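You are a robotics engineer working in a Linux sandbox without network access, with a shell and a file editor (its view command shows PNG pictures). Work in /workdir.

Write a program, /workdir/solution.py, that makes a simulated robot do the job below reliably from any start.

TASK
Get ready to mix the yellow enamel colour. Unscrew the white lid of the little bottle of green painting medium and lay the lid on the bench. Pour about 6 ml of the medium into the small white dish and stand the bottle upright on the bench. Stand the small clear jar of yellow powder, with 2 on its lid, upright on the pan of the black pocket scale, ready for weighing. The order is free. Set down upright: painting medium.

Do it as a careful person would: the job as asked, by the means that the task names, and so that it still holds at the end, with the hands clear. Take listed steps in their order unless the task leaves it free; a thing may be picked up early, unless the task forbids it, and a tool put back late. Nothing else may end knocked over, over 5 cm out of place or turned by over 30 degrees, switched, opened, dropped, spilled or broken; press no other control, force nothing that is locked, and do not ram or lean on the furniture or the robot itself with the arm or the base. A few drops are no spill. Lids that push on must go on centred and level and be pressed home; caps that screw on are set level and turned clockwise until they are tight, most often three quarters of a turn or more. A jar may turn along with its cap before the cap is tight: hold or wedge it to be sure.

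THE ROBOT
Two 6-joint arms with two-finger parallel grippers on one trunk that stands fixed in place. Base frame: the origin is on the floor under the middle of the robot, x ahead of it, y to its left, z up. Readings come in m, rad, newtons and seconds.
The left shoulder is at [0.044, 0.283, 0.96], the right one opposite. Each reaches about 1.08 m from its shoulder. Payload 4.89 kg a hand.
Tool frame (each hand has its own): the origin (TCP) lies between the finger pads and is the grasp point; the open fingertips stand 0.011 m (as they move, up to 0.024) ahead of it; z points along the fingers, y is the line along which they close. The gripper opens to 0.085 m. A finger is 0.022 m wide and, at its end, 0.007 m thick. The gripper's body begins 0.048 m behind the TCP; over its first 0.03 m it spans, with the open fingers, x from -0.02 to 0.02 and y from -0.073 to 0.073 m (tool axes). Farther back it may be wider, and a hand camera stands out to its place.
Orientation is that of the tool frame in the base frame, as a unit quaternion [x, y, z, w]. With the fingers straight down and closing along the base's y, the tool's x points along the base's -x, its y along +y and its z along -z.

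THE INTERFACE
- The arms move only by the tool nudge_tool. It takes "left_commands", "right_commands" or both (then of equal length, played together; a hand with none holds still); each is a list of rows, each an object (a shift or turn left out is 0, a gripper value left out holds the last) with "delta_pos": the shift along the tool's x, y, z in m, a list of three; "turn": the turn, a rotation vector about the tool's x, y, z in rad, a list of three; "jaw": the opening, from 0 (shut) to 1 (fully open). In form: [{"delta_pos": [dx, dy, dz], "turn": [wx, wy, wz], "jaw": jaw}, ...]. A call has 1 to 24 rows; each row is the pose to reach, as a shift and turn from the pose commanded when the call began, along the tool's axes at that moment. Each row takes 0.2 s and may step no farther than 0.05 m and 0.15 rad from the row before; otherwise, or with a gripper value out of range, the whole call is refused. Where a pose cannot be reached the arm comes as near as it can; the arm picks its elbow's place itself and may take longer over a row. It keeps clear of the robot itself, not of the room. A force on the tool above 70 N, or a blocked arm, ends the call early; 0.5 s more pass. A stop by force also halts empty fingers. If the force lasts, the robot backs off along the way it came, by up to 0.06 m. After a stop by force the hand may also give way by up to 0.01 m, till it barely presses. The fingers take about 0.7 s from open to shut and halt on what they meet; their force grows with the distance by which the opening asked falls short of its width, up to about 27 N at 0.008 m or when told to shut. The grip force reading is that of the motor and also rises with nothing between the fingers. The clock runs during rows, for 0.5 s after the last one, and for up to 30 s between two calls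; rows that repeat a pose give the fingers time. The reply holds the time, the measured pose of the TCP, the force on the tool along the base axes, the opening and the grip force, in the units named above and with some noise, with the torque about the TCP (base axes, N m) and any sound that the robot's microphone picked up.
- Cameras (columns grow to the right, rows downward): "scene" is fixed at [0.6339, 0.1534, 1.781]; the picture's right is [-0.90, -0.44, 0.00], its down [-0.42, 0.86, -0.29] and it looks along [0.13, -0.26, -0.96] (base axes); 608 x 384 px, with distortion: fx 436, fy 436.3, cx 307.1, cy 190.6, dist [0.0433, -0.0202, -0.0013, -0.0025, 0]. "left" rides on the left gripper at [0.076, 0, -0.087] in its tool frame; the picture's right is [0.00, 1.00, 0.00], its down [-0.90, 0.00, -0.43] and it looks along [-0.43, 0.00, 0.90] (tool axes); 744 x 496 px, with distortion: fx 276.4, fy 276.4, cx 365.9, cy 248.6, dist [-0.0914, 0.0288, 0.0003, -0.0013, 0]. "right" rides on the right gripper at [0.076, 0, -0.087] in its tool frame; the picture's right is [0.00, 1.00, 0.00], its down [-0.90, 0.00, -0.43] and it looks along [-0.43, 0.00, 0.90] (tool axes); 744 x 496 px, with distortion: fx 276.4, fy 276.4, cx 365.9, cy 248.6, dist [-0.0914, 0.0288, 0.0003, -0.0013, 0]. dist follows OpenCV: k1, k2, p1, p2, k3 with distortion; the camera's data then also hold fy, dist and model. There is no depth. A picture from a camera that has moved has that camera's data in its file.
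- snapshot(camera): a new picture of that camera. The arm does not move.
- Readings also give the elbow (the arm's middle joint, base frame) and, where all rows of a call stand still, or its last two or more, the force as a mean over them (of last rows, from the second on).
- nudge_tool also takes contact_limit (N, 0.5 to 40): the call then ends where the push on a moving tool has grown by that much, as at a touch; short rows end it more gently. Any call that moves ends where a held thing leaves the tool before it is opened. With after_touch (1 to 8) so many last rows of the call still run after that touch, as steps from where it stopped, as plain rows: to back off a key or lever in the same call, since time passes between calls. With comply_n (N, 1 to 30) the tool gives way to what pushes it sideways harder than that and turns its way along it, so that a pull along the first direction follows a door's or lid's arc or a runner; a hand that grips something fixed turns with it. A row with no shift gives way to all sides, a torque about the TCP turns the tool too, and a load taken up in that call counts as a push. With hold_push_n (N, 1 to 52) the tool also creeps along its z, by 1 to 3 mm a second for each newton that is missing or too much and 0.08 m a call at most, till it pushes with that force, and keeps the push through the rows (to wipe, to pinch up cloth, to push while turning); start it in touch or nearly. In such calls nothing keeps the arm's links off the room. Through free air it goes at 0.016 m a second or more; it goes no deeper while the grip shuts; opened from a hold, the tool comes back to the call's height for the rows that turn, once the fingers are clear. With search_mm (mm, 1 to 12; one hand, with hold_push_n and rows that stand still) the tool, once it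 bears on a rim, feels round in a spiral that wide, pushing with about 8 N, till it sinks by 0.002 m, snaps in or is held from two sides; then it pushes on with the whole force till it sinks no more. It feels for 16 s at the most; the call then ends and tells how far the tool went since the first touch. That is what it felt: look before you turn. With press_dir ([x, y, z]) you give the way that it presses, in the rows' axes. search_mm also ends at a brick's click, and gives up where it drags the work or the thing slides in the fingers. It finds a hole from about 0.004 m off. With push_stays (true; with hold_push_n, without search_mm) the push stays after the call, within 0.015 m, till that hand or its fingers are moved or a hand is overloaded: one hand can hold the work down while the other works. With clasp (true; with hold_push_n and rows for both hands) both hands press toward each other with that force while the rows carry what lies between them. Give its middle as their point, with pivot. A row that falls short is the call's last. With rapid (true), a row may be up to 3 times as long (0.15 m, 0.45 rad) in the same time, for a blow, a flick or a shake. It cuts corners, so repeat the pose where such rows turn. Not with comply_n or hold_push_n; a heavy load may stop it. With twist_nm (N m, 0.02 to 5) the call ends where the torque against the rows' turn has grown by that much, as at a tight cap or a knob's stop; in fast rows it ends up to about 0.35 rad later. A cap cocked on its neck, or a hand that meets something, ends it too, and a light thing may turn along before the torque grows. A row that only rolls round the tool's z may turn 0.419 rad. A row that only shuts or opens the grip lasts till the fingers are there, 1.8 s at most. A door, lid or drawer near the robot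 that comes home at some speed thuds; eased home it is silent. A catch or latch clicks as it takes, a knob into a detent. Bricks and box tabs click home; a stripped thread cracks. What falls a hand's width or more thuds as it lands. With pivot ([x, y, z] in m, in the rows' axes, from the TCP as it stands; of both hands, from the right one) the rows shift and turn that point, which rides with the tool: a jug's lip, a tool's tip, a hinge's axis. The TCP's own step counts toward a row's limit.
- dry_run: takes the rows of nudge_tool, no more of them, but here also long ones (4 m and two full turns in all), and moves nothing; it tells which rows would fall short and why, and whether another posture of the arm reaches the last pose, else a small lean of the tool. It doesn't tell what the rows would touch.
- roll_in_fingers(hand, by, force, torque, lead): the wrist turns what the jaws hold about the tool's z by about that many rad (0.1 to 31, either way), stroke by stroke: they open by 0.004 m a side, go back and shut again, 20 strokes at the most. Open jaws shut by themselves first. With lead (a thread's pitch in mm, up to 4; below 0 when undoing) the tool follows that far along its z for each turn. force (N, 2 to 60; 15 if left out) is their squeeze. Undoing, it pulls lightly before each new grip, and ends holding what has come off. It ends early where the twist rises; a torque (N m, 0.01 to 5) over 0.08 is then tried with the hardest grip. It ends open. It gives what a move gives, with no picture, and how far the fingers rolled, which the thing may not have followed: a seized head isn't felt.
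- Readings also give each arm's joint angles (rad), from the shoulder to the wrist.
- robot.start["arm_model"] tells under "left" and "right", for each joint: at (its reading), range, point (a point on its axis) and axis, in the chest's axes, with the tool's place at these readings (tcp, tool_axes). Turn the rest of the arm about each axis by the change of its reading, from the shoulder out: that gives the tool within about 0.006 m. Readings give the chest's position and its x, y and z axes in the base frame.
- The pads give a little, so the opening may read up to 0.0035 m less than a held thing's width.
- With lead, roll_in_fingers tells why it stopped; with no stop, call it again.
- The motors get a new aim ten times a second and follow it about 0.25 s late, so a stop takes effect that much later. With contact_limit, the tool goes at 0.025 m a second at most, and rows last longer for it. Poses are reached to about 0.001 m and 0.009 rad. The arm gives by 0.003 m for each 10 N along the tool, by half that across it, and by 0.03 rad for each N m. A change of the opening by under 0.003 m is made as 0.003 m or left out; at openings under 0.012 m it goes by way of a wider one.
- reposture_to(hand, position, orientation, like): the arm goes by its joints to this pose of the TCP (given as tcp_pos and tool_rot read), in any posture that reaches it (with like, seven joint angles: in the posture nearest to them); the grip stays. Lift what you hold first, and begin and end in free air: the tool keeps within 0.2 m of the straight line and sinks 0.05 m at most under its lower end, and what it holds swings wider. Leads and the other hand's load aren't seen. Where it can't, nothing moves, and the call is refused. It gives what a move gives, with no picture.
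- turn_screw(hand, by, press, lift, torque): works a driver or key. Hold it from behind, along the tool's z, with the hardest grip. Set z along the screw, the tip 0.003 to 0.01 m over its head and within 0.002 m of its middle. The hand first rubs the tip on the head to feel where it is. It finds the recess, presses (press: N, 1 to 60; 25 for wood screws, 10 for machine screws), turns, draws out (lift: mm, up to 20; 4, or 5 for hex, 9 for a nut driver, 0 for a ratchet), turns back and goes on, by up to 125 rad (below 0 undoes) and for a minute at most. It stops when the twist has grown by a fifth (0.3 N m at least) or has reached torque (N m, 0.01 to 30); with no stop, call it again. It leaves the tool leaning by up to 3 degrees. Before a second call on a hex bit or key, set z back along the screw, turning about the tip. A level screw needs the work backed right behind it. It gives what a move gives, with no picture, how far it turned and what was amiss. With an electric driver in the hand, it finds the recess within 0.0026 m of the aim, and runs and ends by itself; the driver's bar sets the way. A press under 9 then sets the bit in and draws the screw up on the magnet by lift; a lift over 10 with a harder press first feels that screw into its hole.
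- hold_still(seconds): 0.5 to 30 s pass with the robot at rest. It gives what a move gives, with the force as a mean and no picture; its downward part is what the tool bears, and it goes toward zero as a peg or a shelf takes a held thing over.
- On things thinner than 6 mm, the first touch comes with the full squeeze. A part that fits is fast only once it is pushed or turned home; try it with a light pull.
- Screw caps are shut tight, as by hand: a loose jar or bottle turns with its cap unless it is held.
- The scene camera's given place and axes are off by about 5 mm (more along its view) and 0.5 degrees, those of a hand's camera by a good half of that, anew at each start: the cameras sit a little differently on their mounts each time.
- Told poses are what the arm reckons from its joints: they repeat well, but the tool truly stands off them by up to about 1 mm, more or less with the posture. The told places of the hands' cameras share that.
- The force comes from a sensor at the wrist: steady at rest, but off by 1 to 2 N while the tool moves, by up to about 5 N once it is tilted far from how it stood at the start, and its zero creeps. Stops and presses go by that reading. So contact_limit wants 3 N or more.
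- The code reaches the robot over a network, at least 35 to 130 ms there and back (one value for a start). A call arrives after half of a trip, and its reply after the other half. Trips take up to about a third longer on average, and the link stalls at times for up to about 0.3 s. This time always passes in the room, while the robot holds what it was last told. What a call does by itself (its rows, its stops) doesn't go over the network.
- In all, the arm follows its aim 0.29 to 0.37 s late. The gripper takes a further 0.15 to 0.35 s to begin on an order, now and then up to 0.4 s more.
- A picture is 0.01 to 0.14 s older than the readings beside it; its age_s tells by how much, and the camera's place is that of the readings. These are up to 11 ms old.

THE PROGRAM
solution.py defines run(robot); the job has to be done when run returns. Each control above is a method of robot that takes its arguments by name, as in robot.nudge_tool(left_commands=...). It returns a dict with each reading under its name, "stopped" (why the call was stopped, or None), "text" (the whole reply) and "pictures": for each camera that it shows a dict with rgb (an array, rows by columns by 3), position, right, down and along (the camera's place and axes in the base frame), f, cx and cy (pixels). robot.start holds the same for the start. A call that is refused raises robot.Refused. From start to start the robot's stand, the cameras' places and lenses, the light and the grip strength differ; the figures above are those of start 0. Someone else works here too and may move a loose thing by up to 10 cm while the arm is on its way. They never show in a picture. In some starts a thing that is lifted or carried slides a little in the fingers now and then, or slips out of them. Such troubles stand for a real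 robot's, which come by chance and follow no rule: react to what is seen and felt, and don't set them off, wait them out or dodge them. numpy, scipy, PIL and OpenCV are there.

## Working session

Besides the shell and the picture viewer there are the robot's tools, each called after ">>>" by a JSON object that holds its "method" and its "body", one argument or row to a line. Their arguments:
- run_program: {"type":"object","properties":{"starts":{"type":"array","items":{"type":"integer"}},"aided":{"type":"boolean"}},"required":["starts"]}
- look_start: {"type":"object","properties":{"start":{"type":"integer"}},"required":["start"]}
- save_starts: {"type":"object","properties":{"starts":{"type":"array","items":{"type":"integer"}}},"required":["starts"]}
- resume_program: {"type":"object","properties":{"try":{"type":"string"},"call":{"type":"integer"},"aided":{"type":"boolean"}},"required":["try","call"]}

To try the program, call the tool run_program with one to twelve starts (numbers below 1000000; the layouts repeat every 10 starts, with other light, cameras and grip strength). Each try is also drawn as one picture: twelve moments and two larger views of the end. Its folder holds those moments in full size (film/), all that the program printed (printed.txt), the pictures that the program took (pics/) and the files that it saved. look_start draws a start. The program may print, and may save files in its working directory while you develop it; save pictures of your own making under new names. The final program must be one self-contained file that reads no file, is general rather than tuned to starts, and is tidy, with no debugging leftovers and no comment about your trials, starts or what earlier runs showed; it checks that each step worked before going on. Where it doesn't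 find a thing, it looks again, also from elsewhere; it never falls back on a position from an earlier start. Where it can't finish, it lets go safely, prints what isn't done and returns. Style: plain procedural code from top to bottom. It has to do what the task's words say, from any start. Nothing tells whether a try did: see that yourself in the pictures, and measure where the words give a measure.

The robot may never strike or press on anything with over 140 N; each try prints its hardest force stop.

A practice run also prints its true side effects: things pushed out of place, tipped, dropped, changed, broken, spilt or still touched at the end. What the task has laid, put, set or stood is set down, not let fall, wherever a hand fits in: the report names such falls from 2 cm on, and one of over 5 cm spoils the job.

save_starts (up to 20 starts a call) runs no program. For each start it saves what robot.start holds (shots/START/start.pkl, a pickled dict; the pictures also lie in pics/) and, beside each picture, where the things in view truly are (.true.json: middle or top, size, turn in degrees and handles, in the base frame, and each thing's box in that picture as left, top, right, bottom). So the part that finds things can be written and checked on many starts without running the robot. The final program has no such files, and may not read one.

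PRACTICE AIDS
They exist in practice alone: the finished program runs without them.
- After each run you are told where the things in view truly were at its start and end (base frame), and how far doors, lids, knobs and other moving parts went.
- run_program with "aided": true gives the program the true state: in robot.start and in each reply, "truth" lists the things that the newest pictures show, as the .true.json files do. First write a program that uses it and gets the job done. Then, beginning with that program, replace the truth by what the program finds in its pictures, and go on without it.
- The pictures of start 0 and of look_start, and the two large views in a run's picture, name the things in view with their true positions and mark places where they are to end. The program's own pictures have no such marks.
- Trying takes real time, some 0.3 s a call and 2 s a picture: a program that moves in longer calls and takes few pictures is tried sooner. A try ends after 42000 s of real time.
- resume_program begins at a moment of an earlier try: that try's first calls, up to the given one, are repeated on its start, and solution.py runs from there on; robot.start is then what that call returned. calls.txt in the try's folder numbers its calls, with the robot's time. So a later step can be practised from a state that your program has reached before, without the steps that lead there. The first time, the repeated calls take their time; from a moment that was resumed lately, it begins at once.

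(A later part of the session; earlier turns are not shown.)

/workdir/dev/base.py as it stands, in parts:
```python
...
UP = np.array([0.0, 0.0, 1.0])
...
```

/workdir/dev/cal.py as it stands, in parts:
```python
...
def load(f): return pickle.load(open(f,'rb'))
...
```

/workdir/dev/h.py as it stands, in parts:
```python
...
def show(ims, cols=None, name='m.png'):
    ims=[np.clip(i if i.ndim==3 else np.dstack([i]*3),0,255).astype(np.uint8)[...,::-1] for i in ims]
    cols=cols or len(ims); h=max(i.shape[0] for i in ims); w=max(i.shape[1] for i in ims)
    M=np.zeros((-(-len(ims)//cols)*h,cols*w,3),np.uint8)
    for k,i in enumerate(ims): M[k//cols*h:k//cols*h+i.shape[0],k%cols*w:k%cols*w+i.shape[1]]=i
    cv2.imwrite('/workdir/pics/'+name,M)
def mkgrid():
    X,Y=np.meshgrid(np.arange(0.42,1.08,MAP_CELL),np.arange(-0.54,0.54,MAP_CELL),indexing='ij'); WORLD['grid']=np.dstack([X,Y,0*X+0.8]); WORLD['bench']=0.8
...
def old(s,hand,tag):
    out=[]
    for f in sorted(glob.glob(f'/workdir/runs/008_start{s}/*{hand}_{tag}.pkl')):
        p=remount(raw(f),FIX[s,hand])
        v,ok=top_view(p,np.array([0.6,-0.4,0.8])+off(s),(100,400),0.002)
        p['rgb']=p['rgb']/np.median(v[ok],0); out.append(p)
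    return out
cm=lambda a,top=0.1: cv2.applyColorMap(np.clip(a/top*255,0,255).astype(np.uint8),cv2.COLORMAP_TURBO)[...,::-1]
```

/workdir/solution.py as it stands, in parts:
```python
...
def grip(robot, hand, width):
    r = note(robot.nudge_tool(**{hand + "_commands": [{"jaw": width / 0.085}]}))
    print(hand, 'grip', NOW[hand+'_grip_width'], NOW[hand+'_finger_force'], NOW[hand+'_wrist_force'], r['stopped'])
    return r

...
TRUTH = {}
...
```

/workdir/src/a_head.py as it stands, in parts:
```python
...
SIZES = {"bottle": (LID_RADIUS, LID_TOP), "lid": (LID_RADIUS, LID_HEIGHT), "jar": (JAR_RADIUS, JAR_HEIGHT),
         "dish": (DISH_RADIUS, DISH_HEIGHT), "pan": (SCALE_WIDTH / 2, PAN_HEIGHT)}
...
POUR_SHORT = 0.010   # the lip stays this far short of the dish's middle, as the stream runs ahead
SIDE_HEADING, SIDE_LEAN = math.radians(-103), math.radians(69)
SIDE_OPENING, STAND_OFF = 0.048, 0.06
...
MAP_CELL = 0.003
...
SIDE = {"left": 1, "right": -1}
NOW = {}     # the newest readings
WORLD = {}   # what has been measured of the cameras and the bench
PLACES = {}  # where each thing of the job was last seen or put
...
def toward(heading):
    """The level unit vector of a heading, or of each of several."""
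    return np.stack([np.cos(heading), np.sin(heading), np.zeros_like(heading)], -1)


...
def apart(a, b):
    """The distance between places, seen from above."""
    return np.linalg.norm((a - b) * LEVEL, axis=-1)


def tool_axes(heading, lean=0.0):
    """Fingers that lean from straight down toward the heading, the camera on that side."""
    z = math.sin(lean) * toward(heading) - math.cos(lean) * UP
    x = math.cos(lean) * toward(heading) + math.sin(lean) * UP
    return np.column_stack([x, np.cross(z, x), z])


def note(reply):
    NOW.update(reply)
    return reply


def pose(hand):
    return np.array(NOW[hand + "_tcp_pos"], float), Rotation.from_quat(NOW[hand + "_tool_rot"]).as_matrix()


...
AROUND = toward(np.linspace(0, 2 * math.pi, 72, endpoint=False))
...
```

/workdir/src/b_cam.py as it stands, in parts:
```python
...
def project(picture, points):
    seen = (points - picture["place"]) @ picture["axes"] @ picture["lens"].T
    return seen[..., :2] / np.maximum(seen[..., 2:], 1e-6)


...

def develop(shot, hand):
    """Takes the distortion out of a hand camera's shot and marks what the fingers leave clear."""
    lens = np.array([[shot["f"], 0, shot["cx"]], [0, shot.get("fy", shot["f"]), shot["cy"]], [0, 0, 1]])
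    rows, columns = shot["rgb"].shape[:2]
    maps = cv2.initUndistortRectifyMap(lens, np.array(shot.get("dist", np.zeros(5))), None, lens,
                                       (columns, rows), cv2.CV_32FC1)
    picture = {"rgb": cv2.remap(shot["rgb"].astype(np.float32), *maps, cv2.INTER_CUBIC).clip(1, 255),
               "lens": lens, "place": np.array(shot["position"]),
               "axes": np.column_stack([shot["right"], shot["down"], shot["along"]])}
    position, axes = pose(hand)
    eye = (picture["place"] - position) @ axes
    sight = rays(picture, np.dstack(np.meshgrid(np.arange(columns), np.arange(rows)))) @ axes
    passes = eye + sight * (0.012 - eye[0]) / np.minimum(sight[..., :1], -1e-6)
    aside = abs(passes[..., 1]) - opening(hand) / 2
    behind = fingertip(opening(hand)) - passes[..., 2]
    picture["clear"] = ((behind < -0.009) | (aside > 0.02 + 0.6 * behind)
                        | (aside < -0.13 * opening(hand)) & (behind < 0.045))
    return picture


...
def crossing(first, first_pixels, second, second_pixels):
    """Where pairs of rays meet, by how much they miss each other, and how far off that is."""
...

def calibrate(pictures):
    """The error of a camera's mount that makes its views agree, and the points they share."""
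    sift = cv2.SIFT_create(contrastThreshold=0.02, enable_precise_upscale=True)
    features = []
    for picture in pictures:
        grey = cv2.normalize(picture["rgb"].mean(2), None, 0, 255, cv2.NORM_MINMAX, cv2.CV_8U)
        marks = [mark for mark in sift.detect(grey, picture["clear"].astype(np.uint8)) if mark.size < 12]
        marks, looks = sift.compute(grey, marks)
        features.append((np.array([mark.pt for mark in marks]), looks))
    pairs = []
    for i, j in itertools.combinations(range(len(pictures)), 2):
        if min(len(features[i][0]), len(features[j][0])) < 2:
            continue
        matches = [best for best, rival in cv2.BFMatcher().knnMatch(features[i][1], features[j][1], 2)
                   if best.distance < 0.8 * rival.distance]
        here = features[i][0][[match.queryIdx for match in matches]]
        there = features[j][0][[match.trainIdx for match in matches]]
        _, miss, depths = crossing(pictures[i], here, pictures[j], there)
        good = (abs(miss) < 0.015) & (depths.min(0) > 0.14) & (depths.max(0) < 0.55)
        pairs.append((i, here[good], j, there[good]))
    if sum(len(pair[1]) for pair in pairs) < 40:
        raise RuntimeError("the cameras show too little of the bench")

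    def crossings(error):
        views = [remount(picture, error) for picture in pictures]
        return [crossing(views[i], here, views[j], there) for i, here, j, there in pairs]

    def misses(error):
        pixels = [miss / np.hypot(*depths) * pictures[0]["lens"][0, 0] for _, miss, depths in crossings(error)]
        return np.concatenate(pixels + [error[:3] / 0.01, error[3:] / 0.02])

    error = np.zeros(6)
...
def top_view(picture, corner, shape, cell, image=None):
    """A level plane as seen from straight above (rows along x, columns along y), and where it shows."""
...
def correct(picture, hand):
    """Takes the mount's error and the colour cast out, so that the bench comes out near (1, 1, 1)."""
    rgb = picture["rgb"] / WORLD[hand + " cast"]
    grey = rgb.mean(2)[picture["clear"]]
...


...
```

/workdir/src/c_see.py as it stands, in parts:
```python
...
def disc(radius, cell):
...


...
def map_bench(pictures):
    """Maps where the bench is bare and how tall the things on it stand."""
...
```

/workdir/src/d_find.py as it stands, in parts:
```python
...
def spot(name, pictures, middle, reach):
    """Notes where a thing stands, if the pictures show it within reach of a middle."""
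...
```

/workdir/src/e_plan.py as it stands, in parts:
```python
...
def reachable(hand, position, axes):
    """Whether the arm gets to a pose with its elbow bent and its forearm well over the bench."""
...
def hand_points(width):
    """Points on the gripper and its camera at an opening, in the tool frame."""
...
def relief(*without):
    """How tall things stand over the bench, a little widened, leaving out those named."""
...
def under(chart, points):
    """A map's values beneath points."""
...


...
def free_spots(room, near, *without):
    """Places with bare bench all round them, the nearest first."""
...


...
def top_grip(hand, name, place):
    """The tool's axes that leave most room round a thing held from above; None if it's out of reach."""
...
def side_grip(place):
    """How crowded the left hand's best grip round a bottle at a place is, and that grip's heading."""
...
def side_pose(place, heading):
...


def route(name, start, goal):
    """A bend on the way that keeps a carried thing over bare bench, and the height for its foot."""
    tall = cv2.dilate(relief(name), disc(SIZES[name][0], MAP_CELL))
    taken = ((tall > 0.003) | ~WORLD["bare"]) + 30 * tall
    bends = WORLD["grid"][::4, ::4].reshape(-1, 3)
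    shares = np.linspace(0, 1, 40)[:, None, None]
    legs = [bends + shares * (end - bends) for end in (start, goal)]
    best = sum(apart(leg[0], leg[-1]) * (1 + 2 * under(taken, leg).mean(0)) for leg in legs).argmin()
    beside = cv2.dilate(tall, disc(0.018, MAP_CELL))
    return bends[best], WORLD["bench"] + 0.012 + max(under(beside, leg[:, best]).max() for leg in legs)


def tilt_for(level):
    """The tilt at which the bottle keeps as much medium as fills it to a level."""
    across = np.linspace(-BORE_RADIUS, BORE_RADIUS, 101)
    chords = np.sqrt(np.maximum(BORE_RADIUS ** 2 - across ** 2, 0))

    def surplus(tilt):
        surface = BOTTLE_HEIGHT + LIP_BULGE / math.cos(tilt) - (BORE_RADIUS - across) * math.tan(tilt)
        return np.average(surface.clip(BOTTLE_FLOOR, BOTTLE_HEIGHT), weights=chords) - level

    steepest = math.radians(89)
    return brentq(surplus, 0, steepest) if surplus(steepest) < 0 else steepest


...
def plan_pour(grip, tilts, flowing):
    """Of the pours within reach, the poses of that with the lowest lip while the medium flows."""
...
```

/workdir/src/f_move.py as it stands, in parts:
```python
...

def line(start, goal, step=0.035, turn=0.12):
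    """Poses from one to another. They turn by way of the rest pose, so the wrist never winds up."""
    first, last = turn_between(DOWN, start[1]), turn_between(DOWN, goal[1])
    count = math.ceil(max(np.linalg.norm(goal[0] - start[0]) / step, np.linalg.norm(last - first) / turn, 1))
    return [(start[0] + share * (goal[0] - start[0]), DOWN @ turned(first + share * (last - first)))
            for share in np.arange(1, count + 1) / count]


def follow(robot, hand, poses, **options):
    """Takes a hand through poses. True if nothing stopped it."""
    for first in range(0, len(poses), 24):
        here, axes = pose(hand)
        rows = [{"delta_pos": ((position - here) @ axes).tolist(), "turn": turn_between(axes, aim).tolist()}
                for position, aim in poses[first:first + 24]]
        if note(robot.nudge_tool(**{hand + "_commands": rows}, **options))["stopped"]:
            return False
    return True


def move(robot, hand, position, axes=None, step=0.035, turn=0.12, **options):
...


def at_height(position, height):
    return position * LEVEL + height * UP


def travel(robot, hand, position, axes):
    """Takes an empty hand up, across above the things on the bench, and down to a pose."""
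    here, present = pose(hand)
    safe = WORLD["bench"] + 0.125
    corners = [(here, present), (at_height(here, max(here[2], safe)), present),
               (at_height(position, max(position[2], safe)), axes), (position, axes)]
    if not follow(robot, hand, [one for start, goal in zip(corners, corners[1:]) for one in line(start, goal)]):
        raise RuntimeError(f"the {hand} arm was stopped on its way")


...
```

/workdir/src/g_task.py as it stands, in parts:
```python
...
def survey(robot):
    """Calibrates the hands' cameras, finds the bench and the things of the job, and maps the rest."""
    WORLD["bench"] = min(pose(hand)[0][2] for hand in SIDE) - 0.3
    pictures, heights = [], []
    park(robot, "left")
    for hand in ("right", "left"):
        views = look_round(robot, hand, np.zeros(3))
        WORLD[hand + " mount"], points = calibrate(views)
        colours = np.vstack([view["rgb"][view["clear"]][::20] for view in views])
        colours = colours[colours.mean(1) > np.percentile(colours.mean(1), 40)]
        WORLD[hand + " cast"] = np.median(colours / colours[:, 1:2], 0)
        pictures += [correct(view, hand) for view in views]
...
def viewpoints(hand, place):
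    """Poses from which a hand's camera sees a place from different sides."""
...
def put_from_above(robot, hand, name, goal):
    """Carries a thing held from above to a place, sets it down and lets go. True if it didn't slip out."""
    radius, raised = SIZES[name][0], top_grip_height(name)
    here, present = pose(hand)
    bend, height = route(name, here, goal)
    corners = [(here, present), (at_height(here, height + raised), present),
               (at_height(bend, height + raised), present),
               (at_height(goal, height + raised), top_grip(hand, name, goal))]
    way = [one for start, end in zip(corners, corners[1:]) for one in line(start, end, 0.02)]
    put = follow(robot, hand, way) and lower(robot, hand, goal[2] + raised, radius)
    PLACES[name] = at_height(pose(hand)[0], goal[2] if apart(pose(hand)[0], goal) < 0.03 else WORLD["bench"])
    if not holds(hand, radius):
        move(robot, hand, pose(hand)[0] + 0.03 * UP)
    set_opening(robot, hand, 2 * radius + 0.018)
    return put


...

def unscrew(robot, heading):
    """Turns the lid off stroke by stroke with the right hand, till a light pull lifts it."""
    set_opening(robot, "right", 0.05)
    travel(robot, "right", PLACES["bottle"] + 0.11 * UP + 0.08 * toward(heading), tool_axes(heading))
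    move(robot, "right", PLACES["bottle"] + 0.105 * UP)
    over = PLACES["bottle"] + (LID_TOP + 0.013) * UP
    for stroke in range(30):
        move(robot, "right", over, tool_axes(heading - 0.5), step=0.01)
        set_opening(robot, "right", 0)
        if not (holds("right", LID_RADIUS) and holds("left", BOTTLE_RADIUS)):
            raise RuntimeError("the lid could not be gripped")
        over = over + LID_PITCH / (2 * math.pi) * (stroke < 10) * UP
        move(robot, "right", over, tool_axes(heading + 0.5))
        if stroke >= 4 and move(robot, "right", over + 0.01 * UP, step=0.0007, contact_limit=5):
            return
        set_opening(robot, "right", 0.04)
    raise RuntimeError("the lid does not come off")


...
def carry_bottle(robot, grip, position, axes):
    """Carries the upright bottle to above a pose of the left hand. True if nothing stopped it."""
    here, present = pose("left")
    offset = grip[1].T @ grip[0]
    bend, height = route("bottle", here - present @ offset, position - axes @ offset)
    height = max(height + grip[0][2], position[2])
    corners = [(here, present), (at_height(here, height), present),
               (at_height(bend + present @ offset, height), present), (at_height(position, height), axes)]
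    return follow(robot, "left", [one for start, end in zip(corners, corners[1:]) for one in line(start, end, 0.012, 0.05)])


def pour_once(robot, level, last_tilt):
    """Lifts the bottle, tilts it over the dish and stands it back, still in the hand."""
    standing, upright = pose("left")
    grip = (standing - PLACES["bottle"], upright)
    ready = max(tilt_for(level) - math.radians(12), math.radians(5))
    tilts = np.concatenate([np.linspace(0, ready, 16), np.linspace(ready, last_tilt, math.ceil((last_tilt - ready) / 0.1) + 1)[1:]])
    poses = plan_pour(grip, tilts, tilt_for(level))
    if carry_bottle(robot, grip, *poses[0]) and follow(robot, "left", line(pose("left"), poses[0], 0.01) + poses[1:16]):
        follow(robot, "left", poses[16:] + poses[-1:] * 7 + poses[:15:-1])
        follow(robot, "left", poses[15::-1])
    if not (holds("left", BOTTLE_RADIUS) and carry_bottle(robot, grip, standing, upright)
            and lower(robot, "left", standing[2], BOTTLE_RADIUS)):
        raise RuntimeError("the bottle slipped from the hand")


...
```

```bash
cd /workdir/src && python3 - <<'EOF'
s=open('b_cam.py').read()
s=s.replace('''def develop(shot, hand):
    """Takes the distortion out of a hand camera's shot and marks what the fingers leave clear."""''','''def develop(shot, camera):
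    """Takes the distortion out of a shot and marks what the fingers leave clear."""''')
s=s.replace('''               "lens": lens, "place": np.array(shot["position"]),
''','''               "clear": np.ones((rows, columns), bool), "lens": lens, "place": np.array(shot["position"]),
''')
a=s.index('    position, axes = pose(hand)\n    eye'); b=s.index('    return picture\n')
body=s[a:b].replace('(hand)','(camera)')
s=s[:a]+'    if camera in SIDE:\n'+''.join('    '+l+'\n' for l in body.splitlines())+s[b:]
s=s.replace('''def calibrate(pictures):
    """The error of a camera's mount that makes its views agree, and the points they share."""
''','''def match_views(pictures):
    """For each two pictures, their numbers and the pixels at which they show the same points."""
''')
s=s.replace('(depths.max(0) < 0.55)','(depths.max(0) < farthest)').replace('def match_views(pictures)','def match_views(pictures, farthest)')
s=s.replace('''    if sum(len(pair[1]) for pair in pairs) < 40:
        raise RuntimeError("the cameras show too little of the bench")

''','''    if sum(len(pair[1]) for pair in pairs) < 5:
        raise RuntimeError("the cameras show too little of the bench")
    return pairs


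def calibrate(pictures):
    """The error of a camera's mount that makes its views agree, and the points they share."""
    pairs = match_views(pictures, 0.55)

''')
open('b_cam.py','w').write(s)
s=open('g_task.py').read()
s=s.replace('''    WORLD["bench"] = min(pose(hand)[0][2] for hand in SIDE) - 0.3
''','''    first = [develop(shot, camera) for camera, shot in robot.start["pictures"].items()]
    shared = [crossing(first[i], here, first[j], there)[0] for i, here, j, there in match_views(first, 1.3)]
    WORLD["bench"] = np.median(np.vstack(shared)[:, 2])
''')
open('g_task.py','w').write(s)
EOF
cd ../dev; cat > t5.py <<'EOF'
from h import *
for s in range(20):
    d=pickle.load(open(f'/workdir/shots/{s}/start.pkl','rb')); note(d)
    first = [develop(shot, camera) for camera, shot in d["pictures"].items()]
    shared = [crossing(first[i], here, first[j], there)[0] for i, here, j, there in match_views(first, 1.3)]
    print(s,[len(x) for x in shared],np.percentile(np.vstack(shared)[:,2],[15,35,50,85]))
mkgrid()
for s in (0,2,4):
    pics=old(s,'left','survey[0-4]')+old(s,'right','survey[0-4]')
    PLACES.clear()
    for n in ('pan','jar','bottle','dish'): spot(n,pics,np.array([0.75,0,0.8]),0.5)
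    print(PLACES); map_bench(pics)
    t=time.time()
    print('look',[[reachable(h,np.array([x,y*SIDE[h],0.8+z]),tool_axes(SIDE[h]*math.radians(hd),math.radians(l))) for x,y,z,hd,l in LOOKOUTS] for h in SIDE])
    print('views',{(h,n):len(list(viewpoints(h,PLACES[n]))) for h in SIDE for n in PLACES},time.time()-t)
    print('top',[(h,None if (a:=top_grip(h,'jar',PLACES['jar'])) is None else a[:2,0]) for h in SIDE])
    relay = next((place for place in free_spots(0.03, PLACES["jar"] * [1, 0, 1], "jar") if all(top_grip(hand, "jar", place) is not None for hand in SIDE)), None)
    print('relay',relay,route('jar',PLACES['jar'],relay),route('jar',relay,PLACES['pan']),route('jar',PLACES['jar'],PLACES['pan']),time.time()-t)
    c,heading=side_grip(PLACES['bottle']); print('side',c,math.degrees(heading),time.time()-t)
    lane = PLACES["bottle"] + np.linspace(0, 1, 10)[:, None] * (PLACES["dish"] - PLACES["bottle"])
    aside = next((place for place in free_spots(0.026, PLACES["bottle"]) if (place - PLACES["bottle"]) @ toward(heading) > 0.08 and apart(lane, place).min() > 0.085 and top_grip("right", "lid", place) is not None), None)
    print('aside',aside,route('lid',PLACES['bottle'],aside),time.time()-t)
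    p,a=side_pose(PLACES['bottle'],heading)
    tilts=np.radians([0,20,35,45,55,66]); P=plan_pour((p-PLACES['bottle'],a),tilts,tilts[3])
    m=a.T@(PLACES['bottle']+0.05*UP-p)
    print('pour',[((q+R@m-PLACES['dish'])*1000).round() for q,R in P],np.degrees(math.atan2(P[0][1][1,2],P[0][1][0,2])),(P[-1][1]@a.T@UP),time.time()-t)
print(np.degrees([tilt_for(x) for x in (0.037,0.025,0.015,0.008)]))
EOF
python3 t5.py
```

```text
0 [16, 4, 14] [0.7959 0.8017 0.8096 0.856 ]
1 [31, 14, 18] [0.7946 0.798  0.8031 0.8157]
2 [14, 4, 25] [0.7513 0.8045 0.8095 0.8344]
3 [10, 6, 10] [0.5422 0.792  0.8075 0.8195]
4 [27, 13, 21] [0.8019 0.8118 0.8249 0.8523]
5 [17, 8, 5] [0.7881 0.8    0.8035 0.8185]
6 [10, 2, 16] [0.7941 0.797  0.8023 0.8308]
7 [35, 11, 17] [0.8046 0.8065 0.8149 0.8448]
8 [19, 4, 14] [0.7838 0.7885 0.7897 0.8023]
9 [14, 2, 13] [0.456  0.8003 0.8094 0.8272]
10 [35, 11, 15] [0.7742 0.7895 0.7943 0.8152]
11 [20, 7, 22] [0.6536 0.7931 0.7947 0.8181]
12 [19, 5, 10] [0.7959 0.8057 0.8074 0.8271]
13 [7, 1, 6] [0.7989 0.8056 0.8104 0.8177]
14 [12, 5, 7] [0.7857 0.7899 0.7961 0.8296]
15 [9, 2, 9] [0.6508 0.8031 0.8053 0.8122]
16 [9, 1, 7] [0.0092 0.8021 0.8125 0.8289]
17 [42, 40, 17] [0.7859 0.8006 0.8072 0.845 ]
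18 [18, 4, 16] [0.7628 0.8054 0.8103 0.8297]
19 [4, 3, 12] [0.0238 0.7954 0.8018 0.9784]
{'pan': array([ 0.732, -0.328,  0.8  ]), 'jar': array([0.8295, 0.1645, 0.8   ]), 'bottle': array([0.751, 0.03 , 0.8  ]), 'dish': array([ 0.8505, -0.11  ,  0.8   ])}
look [[True, True, True, True, True, True], [True, True, True, True, True, True]]
views {('left', 'pan'): 3, ('left', 'jar'): 6, ('left', 'bottle'): 6, ('left', 'dish'): 3, ('right', 'pan'): 7, ('right', 'jar'): 3, ('right', 'bottle'): 6, ('right', 'dish'): 6} 0.28030920028686523
top [('left', array([-1.,  0.])), ('right', None)]
relay [ 0.798 -0.027  0.8  ] (array([0.792, 0.096, 0.8  ]), np.float64(0.8640000000000001)) (array([ 0.756, -0.216,  0.8  ]), np.float64(0.8460000000000001)) (array([ 0.744, -0.276,  0.8  ]), np.float64(0.926)) 0.40909671783447266
side 0.002872888574847021 -95.0 0.4330439567565918
aside [ 0.771 -0.153  0.8  ] (array([ 0.756, -0.012,  0.8  ]), np.float64(0.8640000000000001)) 0.48814940452575684
pour [array([  2.,  24., 136.]), array([ 2., 23., 84.]), array([ 2., 21., 53.]), array([ 2., 20., 48.]), array([ 2., 18., 45.]), array([ 1., 16., 43.])] -89.00000000000001 [-0.0796 -0.9101  0.4067] 0.9789936542510986
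{'pan': array([ 0.684, -0.278,  0.8  ]), 'jar': array([0.782 , 0.2175, 0.8   ]), 'bottle': array([0.701 , 0.0805, 0.8   ]), 'dish': array([ 0.8005, -0.0595,  0.8   ])}
look [[True, True, True, True, True, True], [True, True, True, True, True, True]]
views {('left', 'pan'): 3, ('left', 'jar'): 7, ('left', 'bottle'): 7, ('left', 'dish'): 6, ('right', 'pan'): 7, ('right', 'jar'): 3, ('right', 'bottle'): 6, ('right', 'dish'): 6} 0.24084734916687012
top [('left', array([-1.,  0.])), ('right', None)]
relay [0.78 0.   0.8 ] (array([0.72 , 0.144, 0.8  ]), np.float64(0.8640000000000001)) (array([ 0.732, -0.06 ,  0.8  ]), np.float64(0.8460000000000001)) (array([0.768, 0.204, 0.8  ]), np.float64(0.8640000000000001)) 0.36786532402038574
side 0.0027553836189989633 -95.0 0.39171504974365234
aside [ 0.717 -0.09   0.8  ] (array([0.708, 0.   , 0.8  ]), np.float64(0.8640000000000001)) 0.44525957107543945
pour [array([  2.,  24., 142.]), array([  2.,  23., 106.]), array([ 2., 21., 75.]), array([ 2., 20., 48.]), array([ 2., 18., 45.]), array([ 1., 16., 43.])] -95.0 [-0.0796 -0.9101  0.4067] 0.9133377075195312
{'pan': array([ 0.636, -0.328,  0.8  ]), 'jar': array([0.732, 0.166, 0.8  ]), 'bottle': array([0.6505, 0.03  , 0.8   ]), 'dish': array([ 0.7505, -0.11  ,  0.8   ])}
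look [[True, True, True, True, True, True], [True, True, True, True, True, True]]
views {('left', 'pan'): 3, ('left', 'jar'): 7, ('left', 'bottle'): 7, ('left', 'dish'): 6, ('right', 'pan'): 7, ('right', 'jar'): 4, ('right', 'bottle'): 7, ('right', 'dish'): 7} 0.2194373607635498
top [('left', array([-1.,  0.])), ('right', array([-1.,  0.]))]
relay [ 0.735 -0.045  0.8  ] (array([0.66 , 0.108, 0.8  ]), np.float64(0.8640000000000001)) (array([ 0.672, -0.12 ,  0.8  ]), np.float64(0.8460000000000001)) (array([0.708, 0.156, 0.8  ]), np.float64(0.8640000000000001)) 0.3454725742340088
side 0.0027553836189989633 -95.0 0.36847615242004395
aside [ 0.663 -0.144  0.8  ] (array([ 0.66 , -0.048,  0.8  ]), np.float64(0.8640000000000001)) 0.41968297958374023
pour [array([  2.,  24., 102.]), array([ 2., 23., 71.]), array([ 2., 21., 53.]), array([ 2., 20., 48.]), array([ 2., 18., 45.]), array([ 1., 16., 43.])] -95.0 [-0.0796 -0.9101  0.4067] 0.8853373527526855
[50.8279 66.5825 75.7122 83.0278]
```

```bash
cd /workdir/src && python3 - <<'EOF'
s=open('e_plan.py').read()
a=s.index('def route('); b=s.index('def tilt_for')
s=s[:a]+'''def route(name, foot, start, goal, step, turn):
    """Poses that carry a thing, whose foot is given in the tool frame, from a pose to above another.

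    The way bends once to keep over bare bench, and rises only as high as is needed to clear things.
    """
    radius, tall = SIZES[name][0], relief(name)
    widened = cv2.dilate(tall, disc(radius, MAP_CELL))
    taken = ((widened > 0.003) | ~WORLD["bare"]) + 30 * widened
    bends = WORLD["grid"][::4, ::4].reshape(-1, 3)
    shares = np.linspace(0, 1, 40)[:, None, None]
    legs = [bends + shares * (position + axes @ foot - bends) for position, axes in (start, goal)]
    best = sum(apart(leg[0], leg[-1]) * (1 + 2 * under(taken, leg).mean(0)) for leg in legs).argmin()
    bend = (at_height(bends[best] - start[1] @ foot, start[0][2]), start[1])
    way = [start] + line(start, bend, step, turn) + line(bend, goal, step, turn)
    body = np.vstack([hand_points(2 * radius), foot, foot + radius * AROUND @ start[1]])
    heights = [(under(tall, position + body @ axes.T) - body @ axes[2]).max() for position, axes in way]
    heights = WORLD["bench"] + CARRY_GAP + ndimage.maximum_filter1d(heights, 5)
    heights[-1] = max(heights[-1], goal[0][2])
    return path([start] + [(at_height(position, height), axes) for (position, axes), height in zip(way, heights)],
                1.2 * step, 1.2 * turn)


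'''+s[b:]
open('e_plan.py','w').write(s)

m=open('f_move.py').read()
a=m.index('def line('); b=m.index('def follow')
line=m[a:b]; m=m[:a]+m[b:]
a=m.index('def at_height('); b=m.index('def travel')
ath=m[a:b]; m=m[:a]+m[b:]
m=m.replace('[one for start, goal in zip(corners, corners[1:]) for one in line(start, goal)]','path(corners)')
open('f_move.py','w').write(m)
h=open('a_head.py').read()
h=h.replace('def tool_axes(',ath+'def tool_axes(')
h+=line+'''def path(corners, step=0.035, turn=0.12):
    return [one for start, goal in zip(corners, corners[1:]) for one in line(start, goal, step, turn)]


'''
h=h.replace('SIDE_HEADING, SIDE','CARRY_GAP = 0.012    # room under a carried thing\nSIDE_HEADING, SIDE',1)
open('a_head.py','w').write(h)

s=open('g_task.py').read()
a=s.index('    here, present = pose(hand)\n    bend, height'); b=s.index('    put = follow')
s=s[:a]+'''    way = route(name, raised * UP, pose(hand), (goal + raised * UP, top_grip(hand, name, goal)), 0.015, 0.08)
'''+s[b:]
a=s.index('    here, present = pose("left")\n    offset'); b=s.index('def pour_once')
s=s[:a]+'''    return follow(robot, "left", route("bottle", -grip[0] @ grip[1], pose("left"), (position, axes), 0.01, 0.05))


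'''+s[b:]
s=s.replace('''    unscrew(robot, heading)
    laid''','''    unscrew(robot, heading)
    move(robot, "right", pose("right")[0] + 0.008 * UP)
    move(robot, "right", pose("right")[0] + 0.03 * toward(heading), step=0.015)
    laid''')
s=s.replace('''    WORLD["bench"] = np.median(np.vstack(shared)[:, 2])
''','''    rough = np.vstack(shared)[:, 2]
    WORLD["bench"] = max(rough, key=lambda height: np.exp(-((rough - height) / 0.03) ** 2).sum())
''')
open('g_task.py','w').write(s)
EOF
cat > z_dev.py <<'EOF'


# ================= development wrapper =================
import pickle, sys, traceback
_LAST = {}
_note, _snapshot, _run, _follow, _spot = note, snapshot, run, follow, spot
def _where():
    return '>'.join(f.name for f in traceback.extract_stack() if f.name in globals() and f.name not in ('run', 'note', '_where', 'snapshot', 'look', 'follow', 'spot'))
def note(r):
    _note(r)
    if r.get('stopped') and 'as much as was asked' not in r['stopped']: print('  STOP', r.get('t'), _where(), r['stopped'])
    for l in r.get('text', '').splitlines():
        if 'sound' in l or 'heard' in l: print('  SOUND', r.get('t'), l)
    for t in r.get('truth') or []:
        n = t['name']
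        if n == 'jar lid': continue
        c = np.array(t.get('centre', t.get('top')))
        near = [h for h in SIDE if np.linalg.norm(pose(h)[0] - c) < 0.04 and NOW[h + '_finger_force'] > 5]
        rel = ((c - pose(near[0])[0]) @ pose(near[0])[1] * 1000) if near else c * 1000
        o = _LAST.get(n)
        if o is None: _LAST[n] = (near, rel)
        elif o[0] != near or abs(rel - o[1]).max() > 1.9:
            print('  TRUTH', NOW['t'], _where(), '|', n, c, 'tilt', t.get('tilt'), 'yaw', t.get('yaw'), near, rel.round(1) if near else '')
            _LAST[n] = (near, rel)
    return r
_N = []
def snapshot(robot, hand):
    p = _snapshot(robot, hand)
    tag = '-'.join(_where().split('>')[-3:]).replace('_', '')
    pickle.dump({'pic': NOW['pictures'][hand], 'now': {k: v for k, v in NOW.items() if k != 'pictures'}, 'places': dict(PLACES), 'world': {k: v for k, v in WORLD.items() if k not in ('grid', 'bare', 'tall')}}, open(f'snap{len(_N):03d}_{hand}_{tag}.pkl', 'wb'))
    _N.append(1)
    return p
_best = best_match
_SC = [0]
def best_match(*a):
    r = _best(*a); _SC[0] = r; return r
def spot(name, pictures, middle, reach):
    ok = _spot(name, pictures, middle, reach)
    print(NOW['t'], f'#{len(_N) - 1}', name, 'OK' if ok else 'NO', f'{_SC[0][0]:.2f}', _SC[0][1].round(4), len(pictures), reach)
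    return ok
def run(robot):
    try:
        _run(robot)
    except Exception:
        print(traceback.format_exc()[-700:])
    pickle.dump((WORLD, PLACES), open('world.pkl', 'wb'))
    print('END', NOW['t'], '.' * 2000)
EOF
cat > /workdir/dev/build.sh <<'EOF'
#!/bin/bash
# build.sh [dev]
cd /workdir/src
if [ "$1" = dev ]; then cat [a-z]_*.py > ../solution.py; else cat [a-y]_*.py > ../solution.py; fi
python3 -m py_compile ../solution.py && wc -l ../solution.py
EOF
chmod +x /workdir/dev/build.sh; /workdir/dev/build.sh dev
```

```text
1006 ../solution.py
```

>>> {"method": "run_program", "body": {
  "starts": [5,6,7],
  "aided": true
}}

```text
start 5: the program ran to its end; ended at 289 s after 126 calls; force stops 0; side effects: none; picture: runs/013_start5/film.png
truly, at the start (base frame, m): painting medium bottle middle [0.7, 0.08, 0.825], turned -90.0 degrees; white mixing dish middle [0.8, -0.06, 0.81], turned -90.0 degrees; work bench top [0.88, 0.25, 0.8], turned -90.0 degrees; yellow powder jar middle [0.781, 0.217, 0.809], turned -90.0 degrees; scale pan top [0.685, -0.28, 0.819], turned -90.0 degrees; sky blue paint pot lid middle [0.665, -0.122, 0.827], turned -90.0 degrees; pocket scale middle [0.705, -0.28, 0.809], turned -90.0 degrees; sky blue paint pot middle [0.665, -0.122, 0.815], turned -90.0 degrees; leaf green paint pot lid middle [0.665, -0.066, 0.827], turned -90.0 degrees; scale tare key middle [0.751, -0.248, 0.815], slid to -0.0 (shut 0.0, open 0.002); leaf green paint pot middle [0.665, -0.066, 0.815], turned -90.0 degrees; scale power key middle [0.751, -0.312, 0.815], slid to -0.0 (shut 0.0, open 0.002); timer start key middle [0.708, -0.396, 0.819], slid to -0.0 (shut 0.0, open 0.002); firing timer middle [0.68, -0.42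, 0.81], turned -90.0 degrees; timer dial middle [0.696, -0.431, 0.827], turned to 0.0 degrees (shut 0.0, open 300.0); distilled water bottle lid middle [0.645, -0.54, 0.93], turned -90.0 degrees
truly, at the end (base frame, m): painting medium bottle middle [0.7, 0.08, 0.825], turned -89.0 degrees; white mixing dish middle [0.8, -0.06, 0.81], turned -90.0 degrees; work bench top [0.88, 0.25, 0.8], turned -90.0 degrees; yellow powder jar middle [0.679, -0.28, 0.828], turned -75.0 degrees; scale pan top [0.685, -0.28, 0.819], turned -90.0 degrees; distilled water bottle lid middle [0.645, -0.54, 0.93], turned -90.0 degrees; distilled water bottle middle [0.645, -0.54, 0.867], turned -90.0 degrees; timer dial middle [0.696, -0.431, 0.827], turned to 0.0 degrees (shut 0.0, open 300.0); jar lid middle [0.679, -0.28, 0.834], turned -75.0 degrees; firing timer middle [0.68, -0.42, 0.81], turned -90.0 degrees; timer start key middle [0.708, -0.396, 0.819], slid to -0.0 (shut 0.0, open 0.002); pocket scale middle [0.705, -0.28, 0.809], turned -90.0 degrees; mixing spatula middle [0.618, 0.147, 0.804], turned -92.0 degrees; powder spoon middle [0.65, 0.151, 0.803], turned -86.0 degrees; scale power key middle [0.751, -0.312, 0.815], slid to -0.0 (shut 0.0, open 0.002); sponge middle [0.75, -0.53, 0.816]
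truly, parts that move: scale tare key slides from 0 (shut) to 2 (open) mm: -0 at the start, -0 to -0 on the way, -0 at the end; scale power key slides from 0 (shut) to 2 (open) mm: -0 at the start, -0 to -0 on the way, -0 at the end; timer start key slides from 0 (shut) to 2 (open) mm: -0 at the start, -0 to -0 on the way, -0 at the end; timer dial turns from 0 (shut) to 300 (open) degrees: 0 at the start, 0 to 0 on the way, 0 at the end
t'] [ 1.2 -0.3 18.1]
  TRUTH 230.0 open_bottle>put_from_above>set_opening | painting medium bottle lid [ 0.716 -0.09   0.805] tilt 0 yaw -165.0 [] 
232.4 #21 lid OK 0.89 [ 0.7166 -0.0886  0.8007] 1 0.012
236.1 #23 dish OK 0.90 [ 0.801  -0.059   0.8007] 1 0.012
274.3 #25 dish OK 0.71 [ 0.801  -0.059   0.8007] 1 0.012
level 40.3 -> 28.6 tilt 63.7 poured 5.74 pool 4.95
  TRUTH 276.0 stand_bottle>release_bottle>set_opening | painting medium bottle [0.7   0.08  0.825] tilt 0 yaw -89.0 [] 
END 288.5 ..................................................................................................................................................................................................................................................................................................................................................................................................................................................................................................................................................................................................................................................................................................................................................................................................................................................................................................................................................................................................................................................................................................................................................................................................................................................................................................................................................................................................................................................................................................................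..............................................................................................................................................................................................................................................................................................................................................................................................................................................................................................................................................................

start 6: the program ran to its end; ended at 295 s after 132 calls; force stops 0; side effects: none; picture: runs/013_start6/film.png
truly, at the start (base frame, m): painting medium bottle middle [0.75, 0.03, 0.825], turned -90.0 degrees; white mixing dish middle [0.85, -0.11, 0.81], turned -90.0 degrees; work bench top [0.93, 0.2, 0.8], turned -90.0 degrees; yellow powder jar middle [0.831, 0.167, 0.809], turned -90.0 degrees; scale pan top [0.735, -0.33, 0.819], turned -90.0 degrees; sky blue paint pot lid middle [0.715, -0.172, 0.827], turned -90.0 degrees; leaf green paint pot lid middle [0.715, -0.116, 0.827], turned -90.0 degrees; sky blue paint pot middle [0.715, -0.172, 0.815], turned -90.0 degrees; leaf green paint pot middle [0.715, -0.116, 0.815], turned -90.0 degrees; red paint pot lid middle [0.715, -0.06, 0.827], turned -90.0 degrees; pocket scale middle [0.755, -0.33, 0.809], turned -90.0 degrees; scale tare key middle [0.801, -0.298, 0.815], slid to -0.0 (shut 0.0, open 0.002); red paint pot middle [0.715, -0.06, 0.815], turned -90.0 degrees; blue mixing dish middle [0.825, -0.175, 0.81], turned -90.0 degrees; scale power key middle [0.801, -0.362, 0.815], slid to -0.0 (shut 0.0, open 0.002); painting medium bottle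 lid middle [0.75, 0.03, 0.846], turned -90.0 degrees
truly, at the end (base frame, m): painting medium bottle middle [0.75, 0.03, 0.825], turned -90.0 degrees; white mixing dish middle [0.85, -0.11, 0.81], turned -90.0 degrees; work bench top [0.93, 0.2, 0.8], turned -90.0 degrees; yellow powder jar middle [0.735, -0.33, 0.828], turned -111.0 degrees; scale pan top [0.735, -0.33, 0.819], turned -90.0 degrees; distilled water bottle lid middle [0.695, -0.59, 0.93], turned -90.0 degrees; distilled water bottle middle [0.695, -0.59, 0.867], turned -90.0 degrees; jar lid middle [0.735, -0.33, 0.834], turned -111.0 degrees; firing timer middle [0.73, -0.47, 0.81], turned -90.0 degrees; timer dial middle [0.746, -0.481, 0.827], turned to 0.0 degrees (shut 0.0, open 300.0); timer start key middle [0.758, -0.446, 0.819], slid to -0.0 (shut 0.0, open 0.002); pocket scale middle [0.755, -0.33, 0.809], turned -90.0 degrees; sky blue paint pot lid middle [0.715, -0.172, 0.827], turned -90.0 degrees; scale power key middle [0.801, -0.362, 0.815], slid to -0.0 (shut 0.0, open 0.002); sky blue paint pot middle [0.715, -0.172, 0.815], turned -90.0 degrees
truly, parts that move: scale tare key slides from 0 (shut) to 2 (open) mm: -0 at the start, -0 to -0 on the way, -0 at the end; scale power key slides from 0 (shut) to 2 (open) mm: -0 at the start, -0 to -0 on the way, -0 at the end; timer start key slides from 0 (shut) to 2 (open) mm: -0 at the start, -0 to -0 on the way, -0 at the end; timer dial turns from 0 (shut) to 300 (open) degrees: 0 at the start, 0 to 0 on the way, 0 at the end
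t'] [-0.7 -0.5 12.6]
  TRUTH 235.4 open_bottle>put_from_above>set_opening | painting medium bottle lid [ 0.773 -0.151  0.805] tilt 0 yaw -169.0 [] 
237.5 #23 lid OK 0.89 [ 0.7735 -0.152   0.7993] 1 0.012
241.2 #25 dish OK 0.88 [ 0.851  -0.1105  0.7993] 1 0.012
281.4 #27 dish OK 0.80 [ 0.851  -0.1105  0.7993] 1 0.012
level 39.4 -> 27.7 tilt 64.6 poured 5.74 pool 5.12
  TRUTH 283.1 stand_bottle>release_bottle>set_opening | painting medium bottle [0.75  0.03  0.825] tilt 0 yaw -90.0 [] 
END 295.2 .............................................................................................................................................................................................................................................................................................................................................................................................................................................................................................................................................................................................................................................................................................................................................................................................................................................................................................................................................................................................................................................................................................................................................................................................................................................................................................................................................................................................................................................................................................................................................................................................................................................................................................................................................................................................................................................................................................................................................................................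...................................................................................................

start 7: the program ran to its end; ended at 267 s after 119 calls; force stops 0; side effects: none; picture: runs/013_start7/film.png
truly, at the start (base frame, m): painting medium bottle middle [0.65, 0.03, 0.825], turned -90.0 degrees; white mixing dish middle [0.75, -0.11, 0.81], turned -90.0 degrees; work bench top [0.83, 0.2, 0.8], turned -90.0 degrees; yellow powder jar middle [0.731, 0.167, 0.809], turned -90.0 degrees; scale pan top [0.635, -0.33, 0.819], turned -90.0 degrees; pocket scale middle [0.655, -0.33, 0.809], turned -90.0 degrees; scale tare key middle [0.701, -0.298, 0.815], slid to -0.0 (shut 0.0, open 0.002); sky blue paint pot lid middle [0.615, -0.172, 0.827], turned -90.0 degrees; scale power key middle [0.701, -0.362, 0.815], slid to -0.0 (shut 0.0, open 0.002); sky blue paint pot middle [0.615, -0.172, 0.815], turned -90.0 degrees; timer start key middle [0.658, -0.446, 0.819], slid to -0.0 (shut 0.0, open 0.002); leaf green paint pot lid middle [0.615, -0.116, 0.827], turned -90.0 degrees; timer dial middle [0.646, -0.481, 0.827], turned to 0.0 degrees (shut 0.0, open 300.0); blue mixing dish middle [0.725, -0.175, 0.81], turned -90.0 degrees; firing timer middle [0.63, -0.47, 0.81], turned -90.0 degrees; leaf green paint pot middle [0.615, -0.116, 0.815], turned -90.0 degrees
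truly, at the end (base frame, m): painting medium bottle middle [0.65, 0.031, 0.825], turned -85.0 degrees; white mixing dish middle [0.75, -0.11, 0.81], turned -90.0 degrees; work bench top [0.83, 0.2, 0.8], turned -90.0 degrees; yellow powder jar middle [0.633, -0.331, 0.828], turned -81.0 degrees; scale pan top [0.635, -0.33, 0.819], turned -90.0 degrees; distilled water bottle lid middle [0.595, -0.59, 0.93], turned -90.0 degrees; jar lid middle [0.633, -0.331, 0.834], turned -81.0 degrees; distilled water bottle middle [0.595, -0.59, 0.867], turned -90.0 degrees; timer dial middle [0.646, -0.481, 0.827], turned to 0.0 degrees (shut 0.0, open 300.0); firing timer middle [0.63, -0.47, 0.81], turned -90.0 degrees; timer start key middle [0.658, -0.446, 0.819], slid to -0.0 (shut 0.0, open 0.002); pocket scale middle [0.655, -0.33, 0.809], turned -90.0 degrees; scale power key middle [0.701, -0.362, 0.815], slid to -0.0 (shut 0.0, open 0.002); scale tare key middle [0.701, -0.298, 0.815], slid to -0.0 (shut 0.0, open 0.002); sky blue paint pot lid middle [0.615, -0.172, 0.827], turned -90.0 degrees; clear flux jar lid middle [0.74, 0.515, 0.839], turned -90.0 degrees
truly, parts that move: scale tare key slides from 0 (shut) to 2 (open) mm: -0 at the start, -0 to -0 on the way, -0 at the end; scale power key slides from 0 (shut) to 2 (open) mm: -0 at the start, -0 to -0 on the way, -0 at the end; timer start key slides from 0 (shut) to 2 (open) mm: -0 at the start, -0 to -0 on the way, -0 at the end; timer dial turns from 0 (shut) to 300 (open) degrees: 0 at the start, 0 to 0 on the way, 0 at the end
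w -164.0 [] 
209.2 #20 lid OK 0.88 [ 0.6616 -0.1344  0.8003] 1 0.012
212.8 #22 dish OK 0.89 [ 0.75   -0.1085  0.8003] 1 0.012
  TRUTH 242.3 pour_dose>pour_once>carry_bottle | painting medium bottle [0.662 0.021 0.837] tilt 1 yaw -85.0 ['left'] [ 2.6 -0.4 12.9]
253.3 #24 dish OK 0.87 [ 0.75   -0.1085  0.8003] 1 0.012
level 40.8 -> 27.5 tilt 63.2 poured 6.53 pool 5.28
  TRUTH 254.8 stand_bottle>release_bottle>set_opening | painting medium bottle [0.65  0.031 0.825] tilt 0 yaw -85.0 [] 
END 266.5 .............................................................................................................................................................................................................................................................................................................................................................................................................................................................................................................................................................................................................................................................................................................................................................................................................................................................................................................................................................................................................................................................................................................................................................................................................................................................................................................................................................................................................................................................................................................................................................................................................................................................................................................................................................................................................................................................................................................................................................................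...................................................................................................
```

```bash
cd /workdir; cut -c1-190 runs/013_start5/printed.txt; cat >> dev/h.py <<'EOF'
def new(f):
    d=pickle.load(open(f,'rb')); NOW.update(d['now']); hand=f.split('/')[-1].split('_')[1]
    W,P=pickle.load(open(f.rsplit('/',1)[0]+'/world.pkl','rb')); WORLD.update(W); PLACES.clear(); PLACES.update(d['places'])
    return correct(develop(d['pic'],hand),hand)
def files(run,pat): return sorted(glob.glob(f'/workdir/runs/{run}/snap*{pat}*.pkl'))
def runs(args): return [r.split('/')[-1] for a in args for r in sorted(glob.glob(f'/workdir/runs/{a}*' if '_' not in a else f'/workdir/runs/{a}'))]
def ortho(p,c,half,cell,label=None):
    n=int(2*half/cell); im=np.ascontiguousarray(top_view(p,c-[half,half,0],(n,n),cell)[0]*130)
    if label: cv2.putText(im,label,(2,12),0,0.4,(255,255,0),1)
    return im
def crop(p,c,w,h,z,label=None):
    u,v=project(p,c).astype(int); im=cv2.resize(p['rgb'][max(v-h,0):v+h,max(u-w,0):u+w]*130,None,fx=z,fy=z,interpolation=2)
    if label: cv2.putText(im,label,(2,12),0,0.4,(255,255,0),1)
    return im
EOF
cd dev; cat > v1.py <<'EOF'
from h import *
ims=[];maps=[]
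for r in runs(sys.argv[1:]):
    for f in files(r,'filllevel'): p=new(f); ims.append(crop(p,PLACES['bottle']+0.025*UP,50,60,2.5,r))
    p=new(files(r,'right_pourdose')[-1]); ims.append(ortho(p,PLACES['dish']+0.0*UP,0.075,0.0005))
    im=cm(WORLD['tall']).copy(); im[WORLD['bare']]=128; maps.append(cv2.resize(im,None,fx=1.4,fy=1.4,interpolation=0))
show(ims,4); show(maps,3,'n.png')
EOF
python3 v1.py 013
```

```text
51.6 #11 pan OK 0.65 [ 0.684  -0.278   0.8007] 12 0.5
51.6 #11 jar OK 0.53 [0.782  0.216  0.8007] 12 0.5
51.6 #11 bottle OK 0.82 [0.7015 0.0805 0.8007] 12 0.5
51.6 #11 dish OK 0.84 [ 0.8015 -0.0595  0.8007] 12 0.5
70.6 #12 jar OK 0.85 [0.7825 0.217  0.8007] 1 0.012
74.3 #13 jar OK 0.70 [0.7785 0.217  0.8007] 1 0.012
  TRUTH 78.5 jar_onto_pan>take_from_above>set_opening | yellow powder jar [0.781 0.217 0.809] tilt 0 yaw -90.0 ['left'] [-2.6  0.1 18.7]
  TRUTH 90.8 jar_onto_pan>put_from_above>set_opening | yellow powder jar [0.782 0.    0.809] tilt 0 yaw -105.0 [] 
98.6 #14 pan OK 0.60 [ 0.68   -0.28    0.8007] 1 0.012
102.1 #15 jar OK 0.84 [0.7837 0.0014 0.8007] 1 0.012
107.0 #16 jar OK 0.81 [0.7827 0.0009 0.8007] 1 0.012
  TRUTH 111.8 jar_onto_pan>take_from_above>set_opening | yellow powder jar [0.782 0.001 0.809] tilt 0 yaw -105.0 ['right'] [ 1.3 -0.2 18.1]
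  TRUTH 117.5 jar_onto_pan>put_from_above | scale pan [ 0.685 -0.28   0.819] tilt None yaw -90.0 ['right'] [-4.9  0.2 39. ]
  TRUTH 121.1 jar_onto_pan>put_from_above>lower>move | scale pan [ 0.685 -0.28   0.819] tilt None yaw -90.0 ['right'] [-4.5 -0.1 27.2]
  TRUTH 122.5 jar_onto_pan>put_from_above>set_opening | yellow powder jar [ 0.679 -0.28   0.828] tilt 0 yaw -75.0 [] 
  TRUTH 122.5 jar_onto_pan>put_from_above>set_opening | scale pan [ 0.685 -0.28   0.819] tilt None yaw -90.0 [] 
124.5 #17 pan OK 0.55 [ 0.68   -0.28    0.8007] 1 0.012
126.3 #18 jar OK 0.85 [ 0.6815 -0.2784  0.8197] 1 0.012
133.3 #19 bottle OK 0.85 [0.701  0.08   0.8007] 1 0.012
140.2 #20 bottle OK 0.85 [0.7005 0.082  0.8007] 1 0.012
  TRUTH 146.0 open_bottle>take_bottle>set_opening | painting medium bottle [0.7   0.08  0.825] tilt 0 yaw -90.0 ['left'] [ 4.5  0.1 13.5]
  TRUTH 146.0 open_bottle>take_bottle>set_opening | painting medium bottle lid [0.7   0.08  0.846] tilt 0 yaw -90.0 ['left'] [24.   0.1  5.9]
  TRUTH 156.3 open_bottle>unscrew>set_opening | painting medium bottle lid [0.7   0.08  0.846] tilt 0 yaw -90.0 ['left', 'right'] [24.1  0.2  6.1]
  TRUTH 160.1 open_bottle>unscrew>set_opening | painting medium bottle lid [0.7   0.08  0.847] tilt 0 yaw -32.0 ['left'] [25.1  0.4  5.9]
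  TRUTH 164.2 open_bottle>unscrew>set_opening | painting medium bottle lid [0.7   0.08  0.847] tilt 0 yaw -32.0 ['left', 'right'] [25.1  0.4  5.9]
  TRUTH 168.2 open_bottle>unscrew>set_opening | painting medium bottle lid [0.7   0.08  0.847] tilt 0 yaw 25.0 ['left'] [25.1  0.2  6. ]
  TRUTH 172.3 open_bottle>unscrew>set_opening | painting medium bottle lid [0.7   0.08  0.847] tilt 0 yaw 25.0 ['left', 'right'] [25.1  0.2  6. ]
  TRUTH 176.1 open_bottle>unscrew>set_opening | painting medium bottle lid [0.7   0.08  0.847] tilt 0 yaw 81.0 ['left'] [25.   0.3  6. ]
  TRUTH 180.0 open_bottle>unscrew>set_opening | painting medium bottle lid [0.7   0.08  0.847] tilt 0 yaw 81.0 ['left', 'right'] [25.1 -0.   6.1]
  TRUTH 184.0 open_bottle>unscrew>set_opening | painting medium bottle lid [0.7   0.08  0.848] tilt 0 yaw 138.0 ['left'] [26.   0.2  5.7]
  TRUTH 187.9 open_bottle>unscrew>set_opening | painting medium bottle lid [0.7   0.08  0.848] tilt 0 yaw 138.0 ['left', 'right'] [26.   0.1  5.8]
  TRUTH 194.1 open_bottle>unscrew>set_opening | painting medium bottle lid [0.701 0.08  0.849] tilt 0 yaw -165.0 ['left'] [26.  -0.4  5.6]
  TRUTH 198.0 open_bottle>unscrew>set_opening | painting medium bottle lid [0.7   0.08  0.849] tilt 0 yaw -165.0 ['left', 'right'] [26.2 -0.   5.6]
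  TRUTH 204.3 open_bottle>unscrew>set_opening | painting medium bottle lid [0.701 0.08  0.851] tilt 0 yaw -108.0 ['left'] [26.6 -0.1  5. ]
  TRUTH 208.4 open_bottle>unscrew>set_opening | painting medium bottle lid [0.701 0.081 0.851] tilt 0 yaw -108.0 ['left', 'right'] [26.9 -0.2  4.5]
  TRUTH 214.6 open_bottle>unscrew>move | painting medium bottle lid [0.701 0.082 0.86 ] tilt 0 yaw -51.0 ['left', 'right'] [34.4 -0.2 -0.1]
  TRUTH 215.6 open_bottle>move | painting medium bottle lid [0.701 0.082 0.868] tilt 0 yaw -51.0 ['right'] [ 1.2 -0.3 18.1]
  TRUTH 230.0 open_bottle>put_from_above>set_opening | painting medium bottle lid [ 0.716 -0.09   0.805] tilt 0 yaw -165.0 [] 
232.4 #21 lid OK 0.89 [ 0.7166 -0.0886  0.8007] 1 0.012
236.1 #23 dish OK 0.90 [ 0.801  -0.059   0.8007] 1 0.012
274.3 #25 dish OK 0.71 [ 0.801  -0.059   0.8007] 1 0.012
level 40.3 -> 28.6 tilt 63.7 poured 5.74 pool 4.95
  TRUTH 276.0 stand_bottle>release_bottle>set_opening | painting medium bottle [0.7   0.08  0.825] tilt 0 yaw -89.0 [] 
END 288.5 ....................................................................................................................................................................................
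```

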